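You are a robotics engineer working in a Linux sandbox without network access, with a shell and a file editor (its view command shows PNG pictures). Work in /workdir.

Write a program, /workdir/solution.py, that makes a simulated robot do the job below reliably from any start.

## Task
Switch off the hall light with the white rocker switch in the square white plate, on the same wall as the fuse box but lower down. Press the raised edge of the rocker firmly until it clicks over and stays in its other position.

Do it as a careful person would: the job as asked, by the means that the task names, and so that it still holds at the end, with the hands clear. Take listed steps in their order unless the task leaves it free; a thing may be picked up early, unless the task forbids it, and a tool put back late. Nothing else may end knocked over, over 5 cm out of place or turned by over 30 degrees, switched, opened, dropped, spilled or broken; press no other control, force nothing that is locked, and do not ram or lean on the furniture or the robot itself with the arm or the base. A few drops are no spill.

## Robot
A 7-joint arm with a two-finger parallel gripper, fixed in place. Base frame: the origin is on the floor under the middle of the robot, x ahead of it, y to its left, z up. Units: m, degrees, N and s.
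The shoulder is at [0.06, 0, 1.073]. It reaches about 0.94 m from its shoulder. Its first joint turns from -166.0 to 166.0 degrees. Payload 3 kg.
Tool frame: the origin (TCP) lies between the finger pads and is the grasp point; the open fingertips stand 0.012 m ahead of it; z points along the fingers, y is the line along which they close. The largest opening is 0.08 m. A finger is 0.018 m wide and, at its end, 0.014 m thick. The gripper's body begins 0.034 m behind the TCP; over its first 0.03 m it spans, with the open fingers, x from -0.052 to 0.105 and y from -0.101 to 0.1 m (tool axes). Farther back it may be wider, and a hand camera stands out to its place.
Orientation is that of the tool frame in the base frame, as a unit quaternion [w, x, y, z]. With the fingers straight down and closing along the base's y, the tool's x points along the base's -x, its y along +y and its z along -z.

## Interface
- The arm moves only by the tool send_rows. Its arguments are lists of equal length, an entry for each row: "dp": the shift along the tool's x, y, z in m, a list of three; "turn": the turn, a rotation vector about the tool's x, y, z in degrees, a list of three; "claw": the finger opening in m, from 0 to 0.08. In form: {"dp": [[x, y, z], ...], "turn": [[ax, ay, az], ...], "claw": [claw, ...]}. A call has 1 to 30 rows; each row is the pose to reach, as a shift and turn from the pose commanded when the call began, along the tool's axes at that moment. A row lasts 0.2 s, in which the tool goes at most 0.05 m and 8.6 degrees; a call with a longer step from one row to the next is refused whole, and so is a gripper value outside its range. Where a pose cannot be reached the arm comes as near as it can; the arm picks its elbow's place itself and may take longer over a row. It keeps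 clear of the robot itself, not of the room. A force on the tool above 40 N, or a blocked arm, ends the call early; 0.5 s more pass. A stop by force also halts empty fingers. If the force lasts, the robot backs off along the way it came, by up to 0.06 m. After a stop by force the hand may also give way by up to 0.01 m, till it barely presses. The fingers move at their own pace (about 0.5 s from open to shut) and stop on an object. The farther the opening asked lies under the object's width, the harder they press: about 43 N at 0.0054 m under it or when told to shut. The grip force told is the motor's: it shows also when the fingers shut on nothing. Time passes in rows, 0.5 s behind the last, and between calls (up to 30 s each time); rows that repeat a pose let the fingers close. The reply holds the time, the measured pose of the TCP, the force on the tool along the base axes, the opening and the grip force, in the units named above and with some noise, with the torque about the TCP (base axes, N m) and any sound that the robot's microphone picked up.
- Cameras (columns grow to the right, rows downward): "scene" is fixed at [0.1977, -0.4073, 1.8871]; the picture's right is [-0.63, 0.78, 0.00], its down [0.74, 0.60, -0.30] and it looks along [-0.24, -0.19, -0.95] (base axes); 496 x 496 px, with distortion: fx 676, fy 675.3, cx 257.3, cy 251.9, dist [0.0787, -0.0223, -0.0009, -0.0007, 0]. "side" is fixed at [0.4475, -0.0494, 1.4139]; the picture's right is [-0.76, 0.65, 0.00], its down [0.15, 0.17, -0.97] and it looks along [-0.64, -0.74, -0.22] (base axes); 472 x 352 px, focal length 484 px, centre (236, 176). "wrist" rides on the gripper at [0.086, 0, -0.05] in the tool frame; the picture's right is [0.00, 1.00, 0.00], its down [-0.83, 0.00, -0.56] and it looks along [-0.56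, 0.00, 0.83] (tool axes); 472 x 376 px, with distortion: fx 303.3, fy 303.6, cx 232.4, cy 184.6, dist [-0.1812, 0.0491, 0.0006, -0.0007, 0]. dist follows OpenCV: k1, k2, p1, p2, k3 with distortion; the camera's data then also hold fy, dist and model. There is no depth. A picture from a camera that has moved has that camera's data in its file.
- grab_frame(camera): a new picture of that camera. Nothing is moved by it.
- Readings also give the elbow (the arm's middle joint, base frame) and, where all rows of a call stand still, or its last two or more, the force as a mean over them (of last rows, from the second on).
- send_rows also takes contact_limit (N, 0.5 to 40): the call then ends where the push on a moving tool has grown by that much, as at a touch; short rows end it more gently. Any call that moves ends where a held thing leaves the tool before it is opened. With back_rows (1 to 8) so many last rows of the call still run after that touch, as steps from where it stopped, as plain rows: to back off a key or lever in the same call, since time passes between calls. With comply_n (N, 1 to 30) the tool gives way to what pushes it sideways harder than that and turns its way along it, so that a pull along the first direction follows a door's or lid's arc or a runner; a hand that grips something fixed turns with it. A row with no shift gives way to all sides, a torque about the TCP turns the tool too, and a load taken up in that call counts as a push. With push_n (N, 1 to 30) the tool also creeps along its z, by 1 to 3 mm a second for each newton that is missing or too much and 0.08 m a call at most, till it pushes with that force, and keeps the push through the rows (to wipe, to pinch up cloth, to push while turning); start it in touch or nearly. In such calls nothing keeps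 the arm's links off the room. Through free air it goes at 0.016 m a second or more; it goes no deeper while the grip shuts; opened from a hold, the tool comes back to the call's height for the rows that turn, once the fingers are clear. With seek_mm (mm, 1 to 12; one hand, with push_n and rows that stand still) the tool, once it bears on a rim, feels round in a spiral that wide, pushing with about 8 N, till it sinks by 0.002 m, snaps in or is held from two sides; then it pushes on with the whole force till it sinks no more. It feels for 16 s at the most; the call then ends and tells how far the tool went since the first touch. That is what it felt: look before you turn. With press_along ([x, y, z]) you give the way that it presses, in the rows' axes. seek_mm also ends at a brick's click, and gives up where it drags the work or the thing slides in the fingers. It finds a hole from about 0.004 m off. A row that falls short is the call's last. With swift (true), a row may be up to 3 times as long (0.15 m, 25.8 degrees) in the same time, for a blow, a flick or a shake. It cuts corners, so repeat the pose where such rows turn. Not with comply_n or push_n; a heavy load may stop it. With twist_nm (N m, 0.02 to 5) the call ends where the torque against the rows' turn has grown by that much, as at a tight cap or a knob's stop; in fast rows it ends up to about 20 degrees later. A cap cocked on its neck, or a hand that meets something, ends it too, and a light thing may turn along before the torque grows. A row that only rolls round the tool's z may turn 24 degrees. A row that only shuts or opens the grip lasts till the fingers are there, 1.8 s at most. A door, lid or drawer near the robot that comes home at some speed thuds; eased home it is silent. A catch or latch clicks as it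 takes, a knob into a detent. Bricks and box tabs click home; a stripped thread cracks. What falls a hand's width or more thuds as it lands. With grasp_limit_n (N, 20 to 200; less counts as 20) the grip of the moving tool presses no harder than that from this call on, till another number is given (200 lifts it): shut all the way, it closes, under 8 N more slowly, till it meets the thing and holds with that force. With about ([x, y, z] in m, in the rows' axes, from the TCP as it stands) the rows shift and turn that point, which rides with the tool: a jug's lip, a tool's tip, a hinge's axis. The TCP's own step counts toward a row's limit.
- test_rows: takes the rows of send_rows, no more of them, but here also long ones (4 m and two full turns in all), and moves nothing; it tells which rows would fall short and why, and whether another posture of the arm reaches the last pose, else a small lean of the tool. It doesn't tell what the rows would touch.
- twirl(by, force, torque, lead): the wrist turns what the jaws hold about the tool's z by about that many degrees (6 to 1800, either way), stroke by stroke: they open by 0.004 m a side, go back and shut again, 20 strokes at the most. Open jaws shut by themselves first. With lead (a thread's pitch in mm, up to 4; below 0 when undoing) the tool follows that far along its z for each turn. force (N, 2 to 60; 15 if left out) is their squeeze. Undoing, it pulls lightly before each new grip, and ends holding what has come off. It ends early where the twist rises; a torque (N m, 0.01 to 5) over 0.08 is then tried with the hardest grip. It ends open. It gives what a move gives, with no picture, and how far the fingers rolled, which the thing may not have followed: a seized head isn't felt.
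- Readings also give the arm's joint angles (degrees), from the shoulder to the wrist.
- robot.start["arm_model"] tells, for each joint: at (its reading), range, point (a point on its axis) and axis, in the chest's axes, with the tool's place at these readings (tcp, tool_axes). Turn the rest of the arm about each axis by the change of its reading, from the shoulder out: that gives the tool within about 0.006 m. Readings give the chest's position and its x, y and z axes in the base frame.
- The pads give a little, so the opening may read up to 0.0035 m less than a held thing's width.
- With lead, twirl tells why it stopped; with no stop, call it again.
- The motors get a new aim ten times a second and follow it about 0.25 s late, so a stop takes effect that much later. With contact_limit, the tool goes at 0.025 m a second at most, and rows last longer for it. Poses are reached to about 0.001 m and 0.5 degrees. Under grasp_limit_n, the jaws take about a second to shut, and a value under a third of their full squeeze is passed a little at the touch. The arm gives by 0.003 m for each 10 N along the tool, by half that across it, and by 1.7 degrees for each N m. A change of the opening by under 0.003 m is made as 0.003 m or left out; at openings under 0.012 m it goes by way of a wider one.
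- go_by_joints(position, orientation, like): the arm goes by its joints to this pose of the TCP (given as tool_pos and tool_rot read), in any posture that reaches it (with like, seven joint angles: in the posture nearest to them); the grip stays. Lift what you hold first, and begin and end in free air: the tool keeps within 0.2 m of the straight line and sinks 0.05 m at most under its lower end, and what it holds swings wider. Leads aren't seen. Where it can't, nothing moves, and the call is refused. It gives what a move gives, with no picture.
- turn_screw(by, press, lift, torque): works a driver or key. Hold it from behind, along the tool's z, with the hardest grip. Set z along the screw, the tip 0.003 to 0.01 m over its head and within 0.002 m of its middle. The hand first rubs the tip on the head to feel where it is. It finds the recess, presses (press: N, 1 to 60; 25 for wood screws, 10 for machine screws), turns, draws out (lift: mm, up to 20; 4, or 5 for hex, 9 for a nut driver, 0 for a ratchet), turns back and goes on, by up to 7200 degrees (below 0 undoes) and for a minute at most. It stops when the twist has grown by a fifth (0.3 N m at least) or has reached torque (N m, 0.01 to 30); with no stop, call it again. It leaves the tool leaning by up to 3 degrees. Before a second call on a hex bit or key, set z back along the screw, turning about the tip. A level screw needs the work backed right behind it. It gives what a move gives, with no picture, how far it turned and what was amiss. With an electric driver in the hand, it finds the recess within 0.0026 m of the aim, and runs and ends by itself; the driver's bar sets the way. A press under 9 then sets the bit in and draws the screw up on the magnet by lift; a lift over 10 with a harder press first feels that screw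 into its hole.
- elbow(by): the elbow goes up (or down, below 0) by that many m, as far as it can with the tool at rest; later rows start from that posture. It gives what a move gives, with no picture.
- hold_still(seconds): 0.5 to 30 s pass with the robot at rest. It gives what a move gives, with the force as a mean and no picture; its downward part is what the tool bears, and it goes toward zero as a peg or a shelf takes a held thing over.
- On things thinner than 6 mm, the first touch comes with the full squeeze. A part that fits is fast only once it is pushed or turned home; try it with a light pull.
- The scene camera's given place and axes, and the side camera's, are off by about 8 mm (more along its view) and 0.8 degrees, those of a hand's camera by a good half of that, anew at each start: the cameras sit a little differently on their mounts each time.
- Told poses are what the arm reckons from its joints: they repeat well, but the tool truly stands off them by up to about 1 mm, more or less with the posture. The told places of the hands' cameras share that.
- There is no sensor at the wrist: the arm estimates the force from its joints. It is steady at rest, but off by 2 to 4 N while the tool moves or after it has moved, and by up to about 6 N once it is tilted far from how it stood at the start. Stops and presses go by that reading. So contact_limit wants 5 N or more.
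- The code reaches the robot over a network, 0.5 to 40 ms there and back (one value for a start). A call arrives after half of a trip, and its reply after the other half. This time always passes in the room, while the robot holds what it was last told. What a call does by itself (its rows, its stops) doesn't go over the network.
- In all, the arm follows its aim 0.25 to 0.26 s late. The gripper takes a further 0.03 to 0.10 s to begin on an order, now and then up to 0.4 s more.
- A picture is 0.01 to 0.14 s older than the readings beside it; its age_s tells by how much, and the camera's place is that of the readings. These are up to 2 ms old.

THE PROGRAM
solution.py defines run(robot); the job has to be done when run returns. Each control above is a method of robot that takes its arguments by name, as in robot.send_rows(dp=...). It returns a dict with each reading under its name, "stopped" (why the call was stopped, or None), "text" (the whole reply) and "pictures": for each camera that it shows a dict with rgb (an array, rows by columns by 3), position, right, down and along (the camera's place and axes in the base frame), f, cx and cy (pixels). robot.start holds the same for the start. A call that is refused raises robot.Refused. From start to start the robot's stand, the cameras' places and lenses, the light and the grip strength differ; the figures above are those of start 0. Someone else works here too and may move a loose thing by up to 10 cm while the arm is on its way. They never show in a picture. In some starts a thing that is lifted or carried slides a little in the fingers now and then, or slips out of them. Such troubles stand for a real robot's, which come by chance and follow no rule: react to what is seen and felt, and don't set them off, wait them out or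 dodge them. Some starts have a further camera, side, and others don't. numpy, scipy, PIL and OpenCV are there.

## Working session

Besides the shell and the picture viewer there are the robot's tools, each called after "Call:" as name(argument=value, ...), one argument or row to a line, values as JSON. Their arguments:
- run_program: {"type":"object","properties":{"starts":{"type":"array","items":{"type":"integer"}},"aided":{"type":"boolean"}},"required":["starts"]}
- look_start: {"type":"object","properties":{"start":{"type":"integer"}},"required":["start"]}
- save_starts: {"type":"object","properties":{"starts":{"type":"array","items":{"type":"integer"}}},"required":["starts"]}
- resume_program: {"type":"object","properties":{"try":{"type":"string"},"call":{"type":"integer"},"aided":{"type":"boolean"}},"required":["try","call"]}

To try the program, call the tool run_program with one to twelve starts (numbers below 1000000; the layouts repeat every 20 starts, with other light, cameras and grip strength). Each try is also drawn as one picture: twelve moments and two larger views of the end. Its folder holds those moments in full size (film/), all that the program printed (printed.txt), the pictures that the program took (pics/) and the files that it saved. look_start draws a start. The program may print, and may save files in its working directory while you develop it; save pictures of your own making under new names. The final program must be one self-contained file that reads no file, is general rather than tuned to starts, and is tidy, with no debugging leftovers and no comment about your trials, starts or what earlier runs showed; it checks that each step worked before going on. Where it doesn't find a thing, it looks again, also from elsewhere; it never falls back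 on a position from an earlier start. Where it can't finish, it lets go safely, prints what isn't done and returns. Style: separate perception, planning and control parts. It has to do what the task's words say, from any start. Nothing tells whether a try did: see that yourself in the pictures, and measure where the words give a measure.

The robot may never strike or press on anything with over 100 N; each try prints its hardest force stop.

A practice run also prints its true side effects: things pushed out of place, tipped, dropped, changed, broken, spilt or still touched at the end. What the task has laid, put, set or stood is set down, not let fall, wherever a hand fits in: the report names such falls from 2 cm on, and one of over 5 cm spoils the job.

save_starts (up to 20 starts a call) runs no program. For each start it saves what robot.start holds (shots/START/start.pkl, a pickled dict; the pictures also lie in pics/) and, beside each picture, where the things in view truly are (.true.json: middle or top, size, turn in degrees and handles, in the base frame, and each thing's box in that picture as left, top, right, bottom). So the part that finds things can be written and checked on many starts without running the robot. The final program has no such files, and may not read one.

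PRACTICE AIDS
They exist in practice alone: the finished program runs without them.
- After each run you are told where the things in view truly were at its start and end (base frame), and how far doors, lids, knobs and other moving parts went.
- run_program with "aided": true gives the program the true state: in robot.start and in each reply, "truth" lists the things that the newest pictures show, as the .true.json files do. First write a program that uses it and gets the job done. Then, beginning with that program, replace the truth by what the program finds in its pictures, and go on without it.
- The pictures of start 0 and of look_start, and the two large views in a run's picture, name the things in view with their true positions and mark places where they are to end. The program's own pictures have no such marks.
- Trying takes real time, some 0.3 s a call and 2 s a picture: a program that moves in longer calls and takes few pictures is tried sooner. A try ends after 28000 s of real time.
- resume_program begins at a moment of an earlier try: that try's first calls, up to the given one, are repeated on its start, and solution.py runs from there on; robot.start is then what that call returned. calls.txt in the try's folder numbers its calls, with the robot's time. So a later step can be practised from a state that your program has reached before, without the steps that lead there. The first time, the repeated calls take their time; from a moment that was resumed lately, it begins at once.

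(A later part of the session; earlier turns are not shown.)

View /workdir/dev/m_side.png

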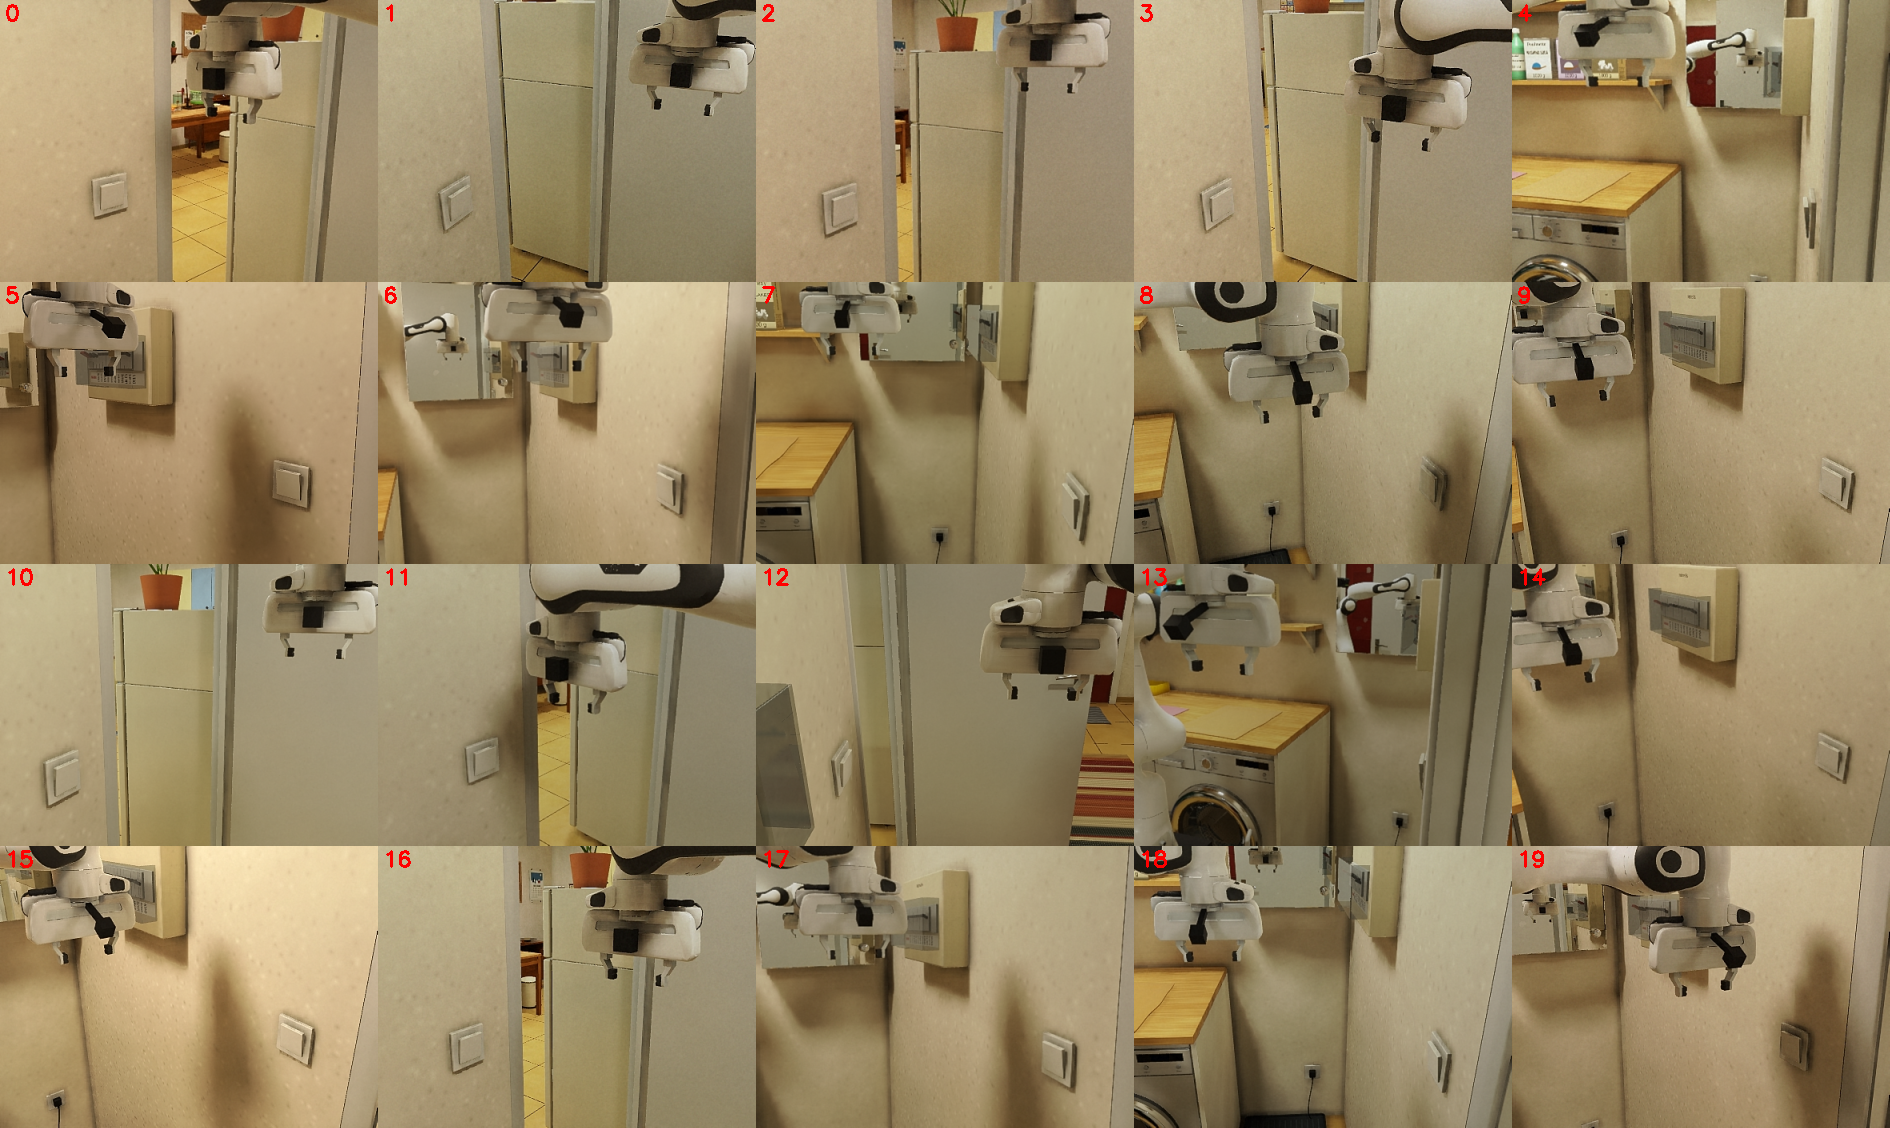

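View /workdir/dev/m_scene.png

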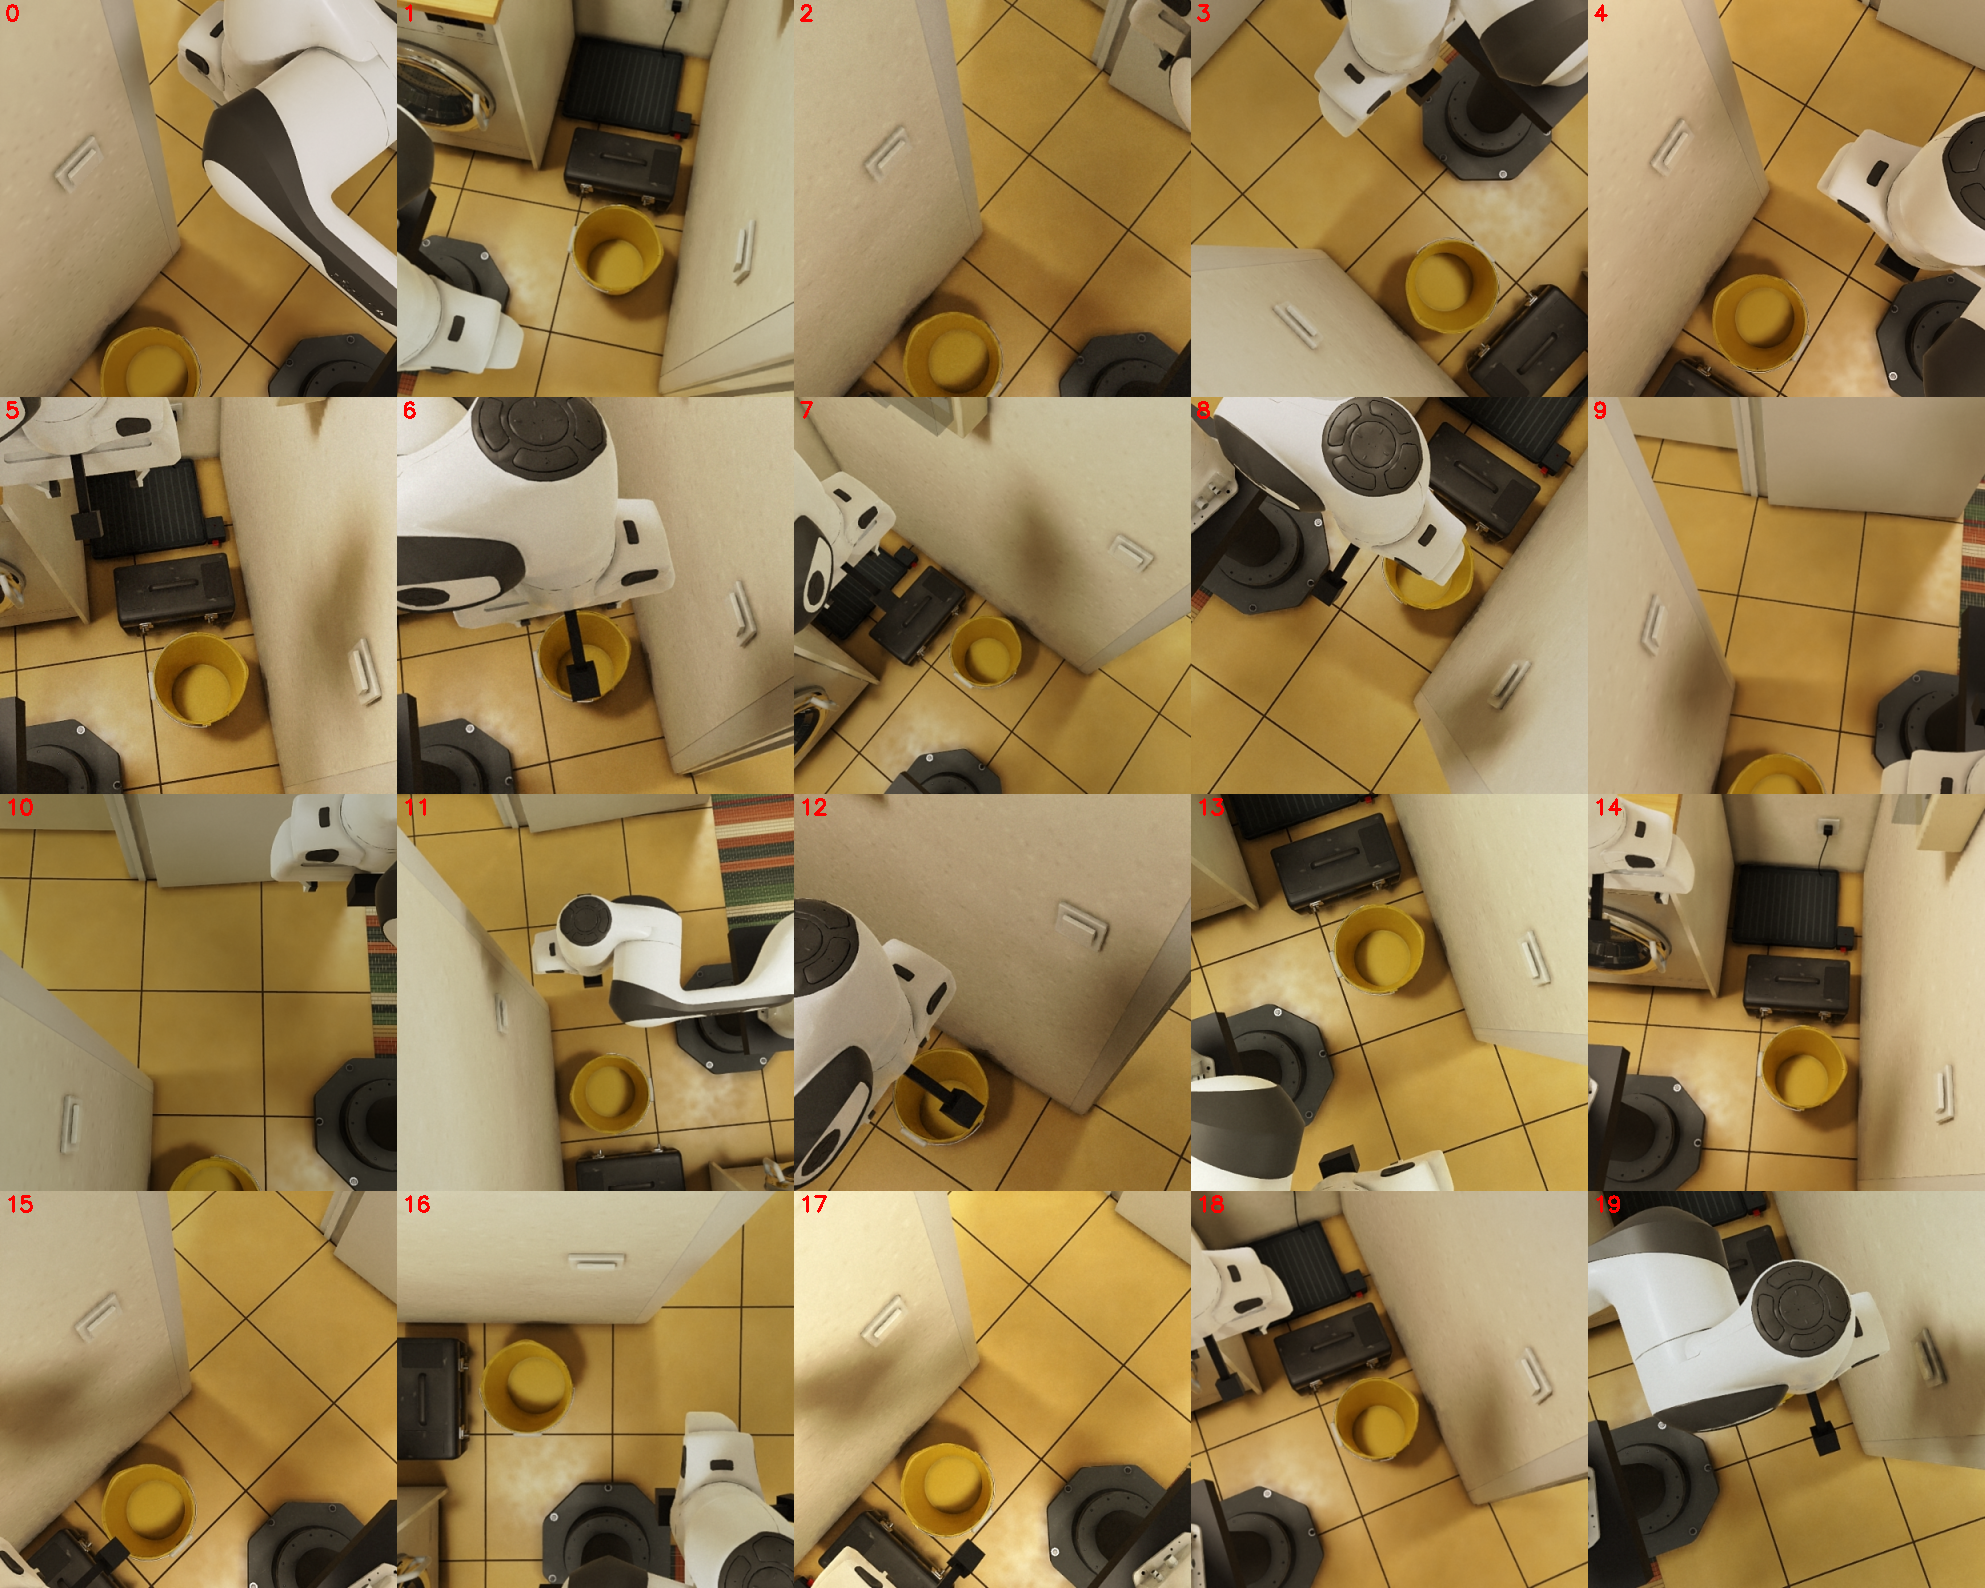

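View /workdir/dev/m_wrist.png

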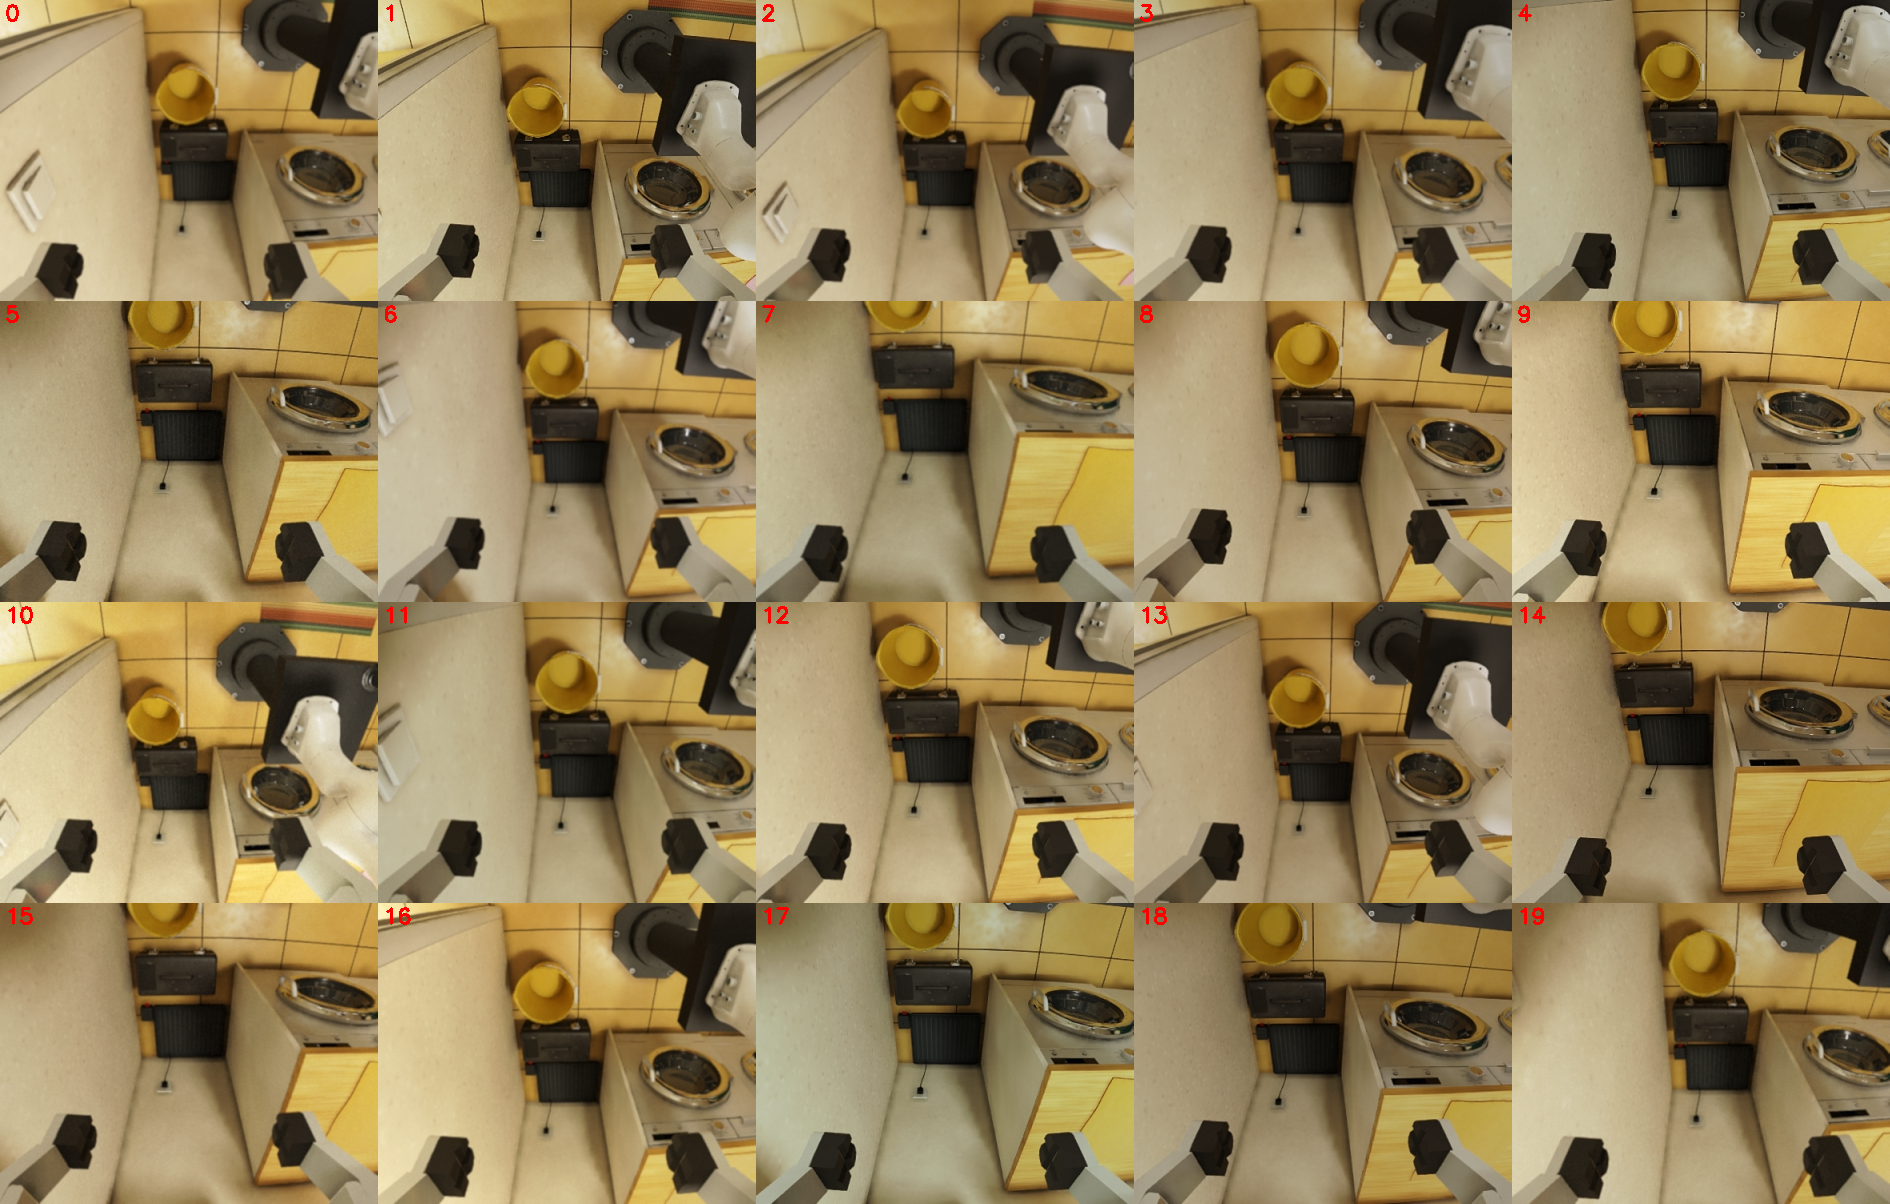

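```bash
cd /workdir; cat > solution.py <<'E'
import pickle
import numpy as np
from scipy.spatial.transform import Rotation as Rot
UP=np.array([0,0,1.])
def pose(r):
    w,x,y,z=r['tool_rot']; return np.array(r['tool_pos']),Rot.from_quat([x,y,z,w]).as_matrix()
def frame(az,pitch):
    a,p=np.radians([az,pitch]); f=np.array([np.cos(a),np.sin(a),0])
    z=np.cos(p)*f-np.sin(p)*UP; x=-np.sin(p)*f-np.cos(p)*UP
    return np.column_stack([x,np.cross(z,x),z])
class Arm:
    def __init__(s,robot): s.robot=robot; s.r=robot.start
    def move(s,p,R,step=.03,turn=6.,**kw):
        p0,R0=pose(s.r); d=R0.T@(p-p0); w=np.degrees(Rot.from_matrix(R0.T@R).as_rotvec())
        n=int(min(29,max(1,np.ceil(np.linalg.norm(d)/step),np.ceil(np.linalg.norm(w)/turn))))
        t=list(np.arange(1,n+1)/n)+[1]
        s.r=s.robot.send_rows(dp=[(d*k).tolist() for k in t],turn=[(w*k).tolist() for k in t],claw=[0.]*len(t),**kw)
        q,Q=pose(s.r)
        print('move err',np.round(q-p,4),round(np.degrees(Rot.from_matrix(Q.T@R).magnitude()),2),s.r['stopped'],s.r['joint angles'],s.r['wrist_force'],list(s.r.get('pictures',{})))
        return s.r
def run(robot):
    sw=[t for t in robot.start['truth'] if t['name']=='hall light switch'][0]
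    c=np.array(sw['centre']); arm=Arm(robot); shots=[]
    def snap(tag):
        r=robot.grab_frame(camera='wrist'); shots.append((tag,r['pictures']['wrist'],r.get('truth')))
    arm.move(np.array([.06,-.42,1.25]),frame(-90,50)); print(arm.r['text']); snap('survey')
    def view(az,pitch,dist,tag):
        R=frame(az,pitch); along=R@np.array([-.564,0,.826])
        arm.move(c-dist*along-R@np.array([.086,0,-.05]),R); snap(tag)
    view(-90,45,.22,'front'); view(-125,45,.24,'l'); view(-55,45,.24,'r'); view(-90,30,.2,'low')
    R=frame(-90,20); n=np.array([0,1.,0])
    tip=R@np.array([-.009,0,.012])
    tgt=c+np.array([0,.007,.019])
    arm.move(tgt+.03*n-tip,R); snap('pre')
    arm.move(tgt+.006*n-tip,R)
    p0,R0=pose(arm.r)
    for i in range(22):
        r=robot.send_rows(dp=[(R0.T@(-n*.001)).tolist()]*3,turn=[[0,0,0]]*3,claw=[0.]*3); arm.r=r
        print(i,r['tool_pos'],r['wrist_force'],r['stopped'],{k:v for k,v in r.items() if 'sound' in k},[t['now'] for t in r.get('truth',[])])
        if 'click' in r['text']: print(r['text']); print(list(r))
        if r['wrist_force'][1]>25: break
    arm.move(tgt+.05*n-tip,R)
    view(-90,45,.22,'front2'); view(-125,45,.24,'l2'); view(-55,45,.24,'r2')
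    pickle.dump(shots,open('shots.pkl','wb'))
E
```

```text
(no output)
```

Call:
run_program(
  starts=[0],
  aided=true,
)

```text
start 0: the program ran to its end; ended at 48 s after 40 calls; force stops 0; side effects: none; picture: runs/002_start0/film.png
truly, at the start (base frame, m): hall light switch middle [0.08, -0.728, 1.12], turned to 7.0 degrees (shut -7.0, open 7.0)
truly, at the end (base frame, m): hall light switch middle [0.08, -0.728, 1.12], turned to -7.0 degrees (shut -7.0, open 7.0)
truly, parts that move: hall light switch turns from -7 (shut) to 7 (open) degrees: 7 at the start, -7 to 7 on the way, -7 at the end
     0.0001] 0.36 None [-48.4, 20.8, -48.6, 122.5, -20.9, -29.9, 31.2] [-4.3, -0.3, 3.9] []
0 [0.0809, -0.7019, 1.1345] [-4.0, -0.3, 3.2] None {} [7.0]
1 [0.0806, -0.7032, 1.1345] [-4.0, 0.7, 2.8] None {} [7.0]
2 [0.0806, -0.7032, 1.1345] [-4.0, 0.7, 2.8] None {} [7.0]
3 [0.0807, -0.7046, 1.1346] [-2.4, 0.0, 2.4] None {} [7.0]
4 [0.0812, -0.7052, 1.1346] [-2.2, 1.1, 1.1] None {} [7.0]
5 [0.081, -0.7069, 1.1344] [-2.6, 1.4, 2.2] None {} [7.0]
6 [0.0809, -0.7069, 1.1344] [-2.5, 1.4, 2.2] None {} [7.0]
7 [0.081, -0.7074, 1.1346] [-1.9, 4.3, 2.4] None {} [6.7]
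8 [0.0811, -0.7073, 1.1348] [-2.0, 5.9, 2.0] None {} [6.5]
9 [0.0806, -0.7107, 1.134] [-3.3, 1.4, 2.3] None {} [-7.0]
time_s: 28.7
tool_pos: [0.0806, -0.7107, 1.134]
tool_rot: [0.406, 0.579, 0.581, -0.403]
wrist_force: [-3.3, 1.4, 2.3]
mean force: [-2.86, 3.02, 2.76]
wrist_torque: [0.29, -0.03, 0.09]
finger_gap: 0.0
gripper_force: 33.3
joint angles: [-50.7, 22.1, -46.9, 120.1, -22.1, -29.4, 32.8]
elbow: [0.122, -0.1709, 1.3451]
joints allow a turn about the tool's z of: [160.0, -260.0]
chest position: [-0.0001, 0.0002, 1.0729]
chest axes: [[1.0, 0.0, 0.0], [0.0, 1.0, 0.0], [0.0, 0.0, 1.0]]
heard: click
['stopped', 'text', 'time_s', 'tool_pos', 'tool_rot', 'wrist_force', 'mean force', 'wrist_torque', 'finger_gap', 'gripper_force', 'joint angles', 'elbow', "joints allow a turn about the tool's z of", 'chest position', 'chest axes', 'heard', 'truth', 'pictures']
10 [0.0808, -0.7105, 1.1342] [-3.3, 1.4, 2.3] None {} [-7.0]
11 [0.0806, -0.7117, 1.1343] [-3.6, 0.8, 2.2] None {} [-7.0]
12 [0.0807, -0.7118, 1.1342] [-3.1, 4.9, 1.7] None {} [-7.0]
13 [0.0807, -0.7118, 1.1342] [-4.0, 7.5, 1.6] None {} [-7.0]
14 [0.0807, -0.7118, 1.1342] [-3.7, 12.0, 1.0] None {} [-7.0]
15 [0.0807, -0.7118, 1.1342] [-3.8, 12.0, 1.0] None {} [-7.0]
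16 [0.0807, -0.7118, 1.1342] [-3.4, 16.5, 0.7] None {} [-7.0]
17 [0.0807, -0.7118, 1.1342] [-4.3, 18.9, 0.6] None {} [-7.0]
18 [0.0807, -0.7118, 1.1342] [-3.0, 21.1, 0.4] None {} [-7.0]
19 [0.0807, -0.7118, 1.1342] [-2.7, 25.4, 0.2] None {} [-7.0]
move err [ 0.0008 -0.0078  0.0001] 0.12 None [-39.7, 15.8, -54.8, 130.7, -14.3, -31.9, 23.3] [-4.2, -0.3, -0.4] []
move err [ 0.0001 -0.0005 -0.0008] 0.42 None [23.9, 22.9, -113.7, 127.5, 47.5, 21.2, -31.5] [-3.1, 1.0, 0.3] []
move err [-0.      0.0001  0.0007] 0.36 None [8.4, 56.9, -103.0, 116.5, 39.7, 42.7, 22.0] [-0.3, 2.0, 1.1] []
move err [-0.0004 -0.0004 -0.0001] 0.22 None [31.1, 6.9, -134.4, 117.2, 53.7, 47.0, -78.2] [-2.6, -1.2, 0.6] []
```

```bash
cd /workdir; ls -R runs/002_start0 | head -70; head -40 runs/002_start0/printed.txt; cat runs/002_start0/calls.txt | head -20; python3 -c "
import pickle,numpy as np,cv2
S=pickle.load(open('runs/002_start0/shots.pkl','rb'))
ims=[]
for t,p,tr in S:
    im=p['rgb'][:,:,::-1].copy(); cv2.putText(im,t,(5,20),0,.7,(0,0,255),2); ims.append(im)
cv2.imwrite('dev/v.png',np.vstack([np.hstack(ims[i*3:i*3+3]) for i in range(3)]))
"
```

```text
runs/002_start0:
calls.txt
film
film.png
pics
printed.txt
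shots.pkl
solution.py

runs/002_start0/film:
00_0s.png
01_6s.png
02_11s.png
03_11s.png
04_17s.png
05_22s.png
06_28s.png
07_33s.png
08_39s.png
09_39s.png
10_45s.png
11_48s.png

runs/002_start0/pics:
000_scene.json
000_scene.png
000_side.json
000_side.png
000_wrist.json
000_wrist.png
002_wrist.json
002_wrist.png
005_wrist.json
005_wrist.png
007_wrist.json
007_wrist.png
010_wrist.json
010_wrist.png
012_wrist.json
012_wrist.png
015_wrist.json
015_wrist.png
043_wrist.json
043_wrist.png
046_wrist.json
046_wrist.png
048_wrist.json
048_wrist.png
move err [ 0.0007 -0.0003  0.0001] 0.18 None [-111.1, -48.8, 17.1, 147.5, 24.7, 41.5, -17.8] [-2.8, -1.7, 1.5] []
time_s: 4.1
tool_pos: [0.0607, -0.4203, 1.2501]
tool_rot: [0.243, 0.665, 0.664, -0.241]
wrist_force: [-2.8, -1.7, 1.5]
wrist_torque: [0.37, -0.14, 0.12]
finger_gap: 0.0
gripper_force: 33.2
joint angles: [-111.1, -48.8, 17.1, 147.5, 24.7, 41.5, -17.8]
elbow: [0.1502, 0.165, 1.341]
joints allow a turn about the tool's z of: [160.0, -170.0]
chest position: [-0.0001, 0.0002, 1.0729]
chest axes: [[1.0, 0.0, 0.0], [0.0, 1.0, 0.0], [0.0, 0.0, 1.0]]
move err [-0.0004 -0.0001  0.0002] 0.32 None [-121.2, -11.4, 33.1, 130.3, 12.6, 14.8, -6.9] [-2.4, 1.0, 3.2] []
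move err [-0.0003  0.0008 -0.0002] 0.18 None [-160.7, -26.8, 77.0, 119.1, -9.9, 34.6, 54.3] [-2.0, 0.5, 0.8] []
move err [ 0.0002 -0.0007  0.0001] 0.43 None [-108.9, -5.0, 7.6, 117.9, 49.3, 43.9, -76.3] [-3.0, -1.5, 0.4] []
move err [ 0.     -0.0001 -0.0004] 0.35 None [-23.3, -4.0, -53.6, 132.2, 55.1, -16.2, -50.0] [-2.2, 1.0, 2.0] []
move err [-0.0008 -0.0001  0.0003] 0.33 None [-41.9, 17.9, -53.7, 128.0, -16.3, -31.4, 26.0] [-3.4, -0.1, -0.4] []
move err [0.0012 0.     0.0001] 0.36 None [-48.4, 20.8, -48.6, 122.5, -20.9, -29.9, 31.2] [-4.3, -0.3, 3.9] []
0 [0.0809, -0.7019, 1.1345] [-4.0, -0.3, 3.2] None {} [7.0]
1 [0.0806, -0.7032, 1.1345] [-4.0, 0.7, 2.8] None {} [7.0]
2 [0.0806, -0.7032, 1.1345] [-4.0, 0.7, 2.8] None {} [7.0]
3 [0.0807, -0.7046, 1.1346] [-2.4, 0.0, 2.4] None {} [7.0]
4 [0.0812, -0.7052, 1.1346] [-2.2, 1.1, 1.1] None {} [7.0]
5 [0.081, -0.7069, 1.1344] [-2.6, 1.4, 2.2] None {} [7.0]
6 [0.0809, -0.7069, 1.1344] [-2.5, 1.4, 2.2] None {} [7.0]
7 [0.081, -0.7074, 1.1346] [-1.9, 4.3, 2.4] None {} [6.7]
8 [0.0811, -0.7073, 1.1348] [-2.0, 5.9, 2.0] None {} [6.5]
9 [0.0806, -0.7107, 1.134] [-3.3, 1.4, 2.3] None {} [-7.0]
time_s: 28.7
tool_pos: [0.0806, -0.7107, 1.134]
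tool_rot: [0.406, 0.579, 0.581, -0.403]
wrist_force: [-3.3, 1.4, 2.3]
mean force: [-2.86, 3.02, 2.76]
wrist_torque: [0.29, -0.03, 0.09]
finger_gap: 0.0
gripper_force: 33.3
joint angles: [-50.7, 22.1, -46.9, 120.1, -22.1, -29.4, 32.8]
elbow: [0.122, -0.1709, 1.3451]
joints allow a turn about the tool's z of: [160.0, -260.0]
1 4.1 s send_rows
2 4.2 s grab_frame
3 6.3 s send_rows
4 6.3 s grab_frame
5 8.2 s send_rows
6 8.2 s grab_frame
7 11.4 s send_rows
8 11.4 s grab_frame
9 14.9 s send_rows
10 14.9 s grab_frame
11 16.6 s send_rows
12 16.6 s grab_frame
13 17.5 s send_rows
14 18.6 s send_rows
15 19.7 s send_rows
16 20.9 s send_rows
17 22.0 s send_rows
18 23.1 s send_rows
19 24.2 s send_rows
20 25.4 s send_rows
```

View /workdir/dev/v.png

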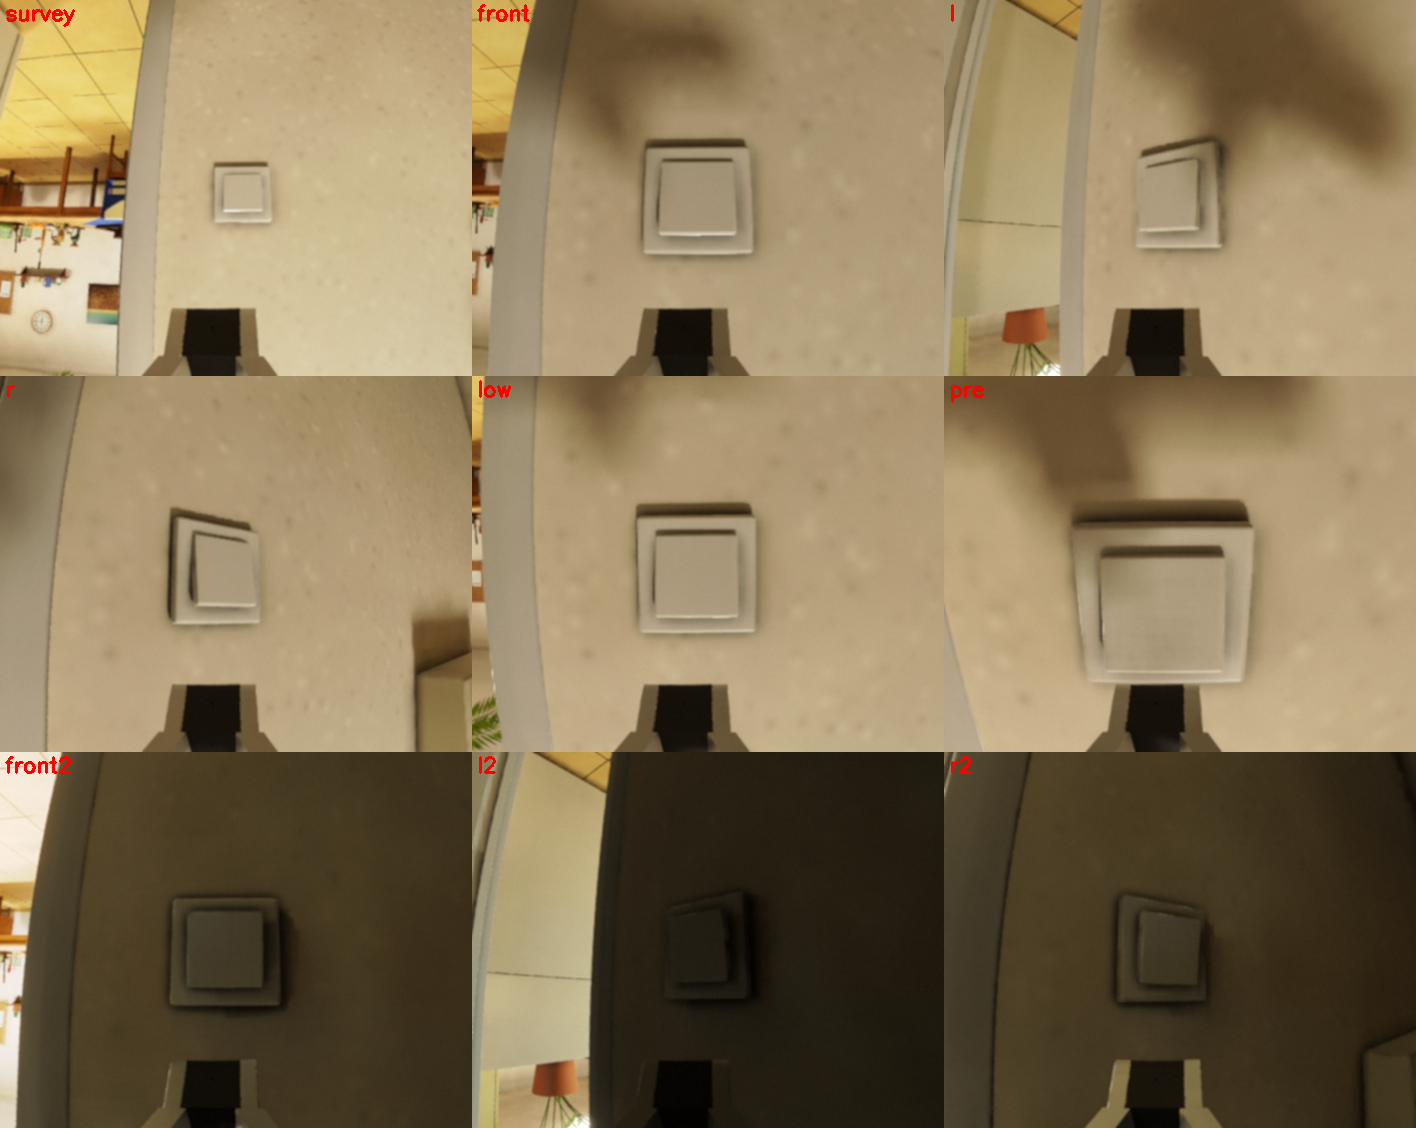

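View /workdir/runs/002_start0/film.png

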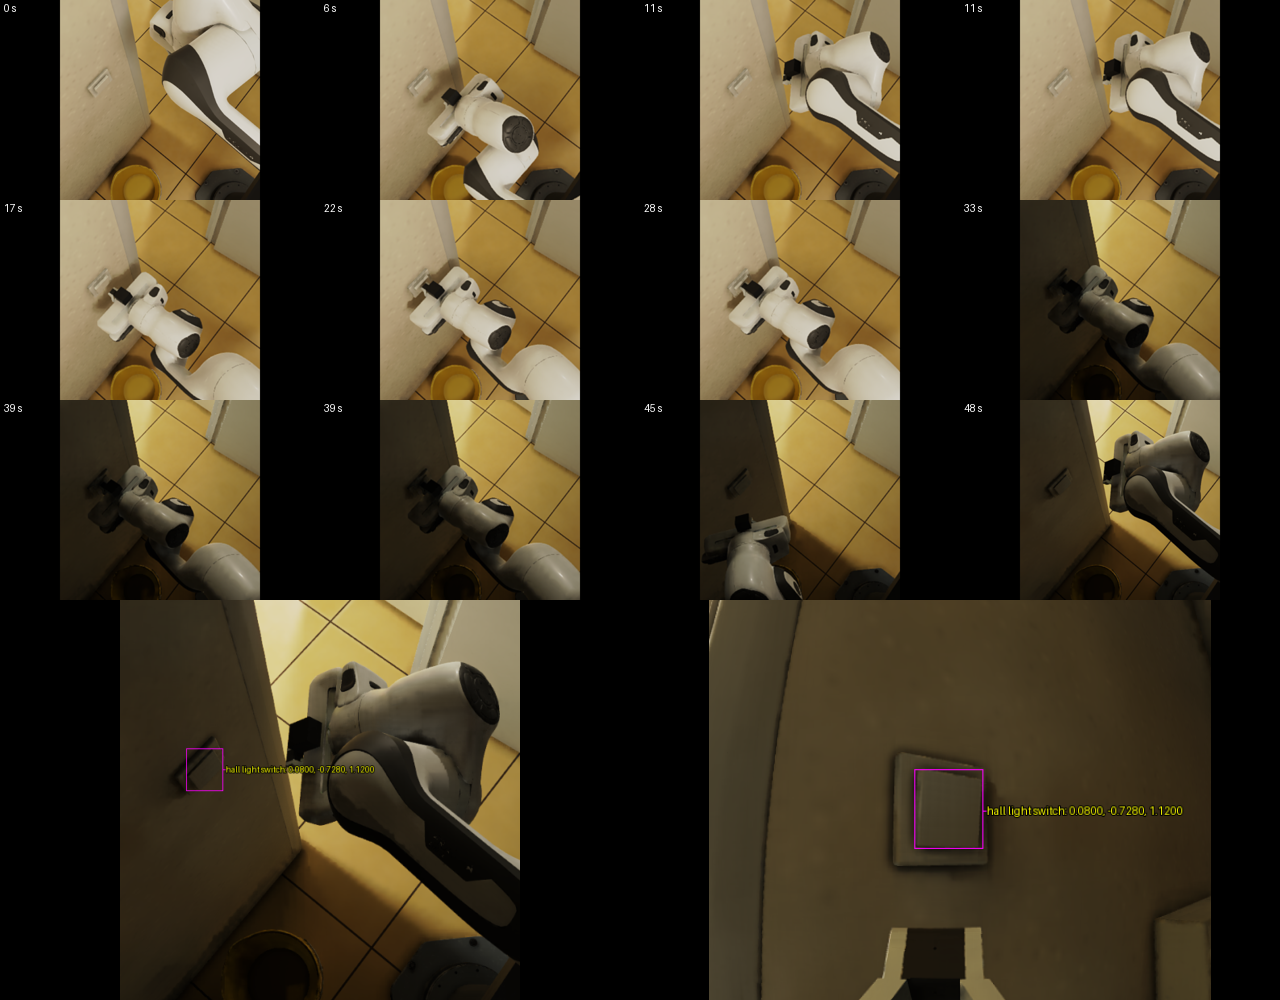

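```bash
cd /workdir; python3 - <<'E'
s=open('solution.py').read()
s=s[:s.index('def run(robot)')]+'''def run(robot):
    sw=[t for t in robot.start['truth'] if t['name']=='hall light switch'][0]
    c=np.array(sw['centre']); arm=Arm(robot); shots=[]
    def snap(tag,cam='wrist'):
        r=robot.grab_frame(camera=cam); shots.append((tag,r['pictures'][cam],pose(r)))
    sc=robot.start['pictures']['scene']; aim=sc['position']+sc['along']*(1.15-sc['position'][2])/sc['along'][2]
    az=np.degrees(np.arctan2(aim[1],aim[0]-.06)); print('az',az)
    def survey(a,tag,side=0):
        R=frame(a,50); arm.move(np.array([.06+.42*np.cos(np.radians(a)),.42*np.sin(np.radians(a)),1.25])+side*R[:,1],R); snap(tag)
    survey(az+35,'pan+'); survey(az-35,'pan-'); survey(az,'survey'); survey(az,'survey2',.1)
    R=frame(-90,25); n=np.array([0,1.,0])
    def inspect(tag):
        for roll in (-80,80,0):
            arm.move(c-.12*R[:,2],R@Rot.from_euler('z',roll,degrees=True).as_matrix(),turn=8); snap(f'{tag}{roll}')
    arm.move(c-.12*R[:,2],R)
    inspect('roll')
    tip=R@np.array([-.009,0,.012])
    tgt=c+np.array([0,.007,.018])
    arm.move(tgt+.02*n-tip,R); snap('pre')
    for lim in (10,18,26,34):
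        p0,R0=pose(arm.r)
        r=robot.send_rows(dp=[(R0.T@(-n*.0015*k)).tolist() for k in range(1,27)]+[(R0.T@(-n*.0015*(26-k))).tolist() for k in (4,8,12)],turn=[[0,0,0]]*29,claw=[0.]*29,contact_limit=lim,back_rows=3); arm.r=r
        print(r['text'])
        if r.get('heard'): break
        arm.move(tgt+.02*n-tip,R)
    arm.move(tgt+.04*n-tip,R)
    arm.move(c-.12*R[:,2],R)
    inspect('after')
    snap('scene','scene')
    pickle.dump((c,robot.start['pictures'],shots),open('shots.pkl','wb'))
'''
open('solution.py','w').write(s)
E
```

```text
(no output)
```

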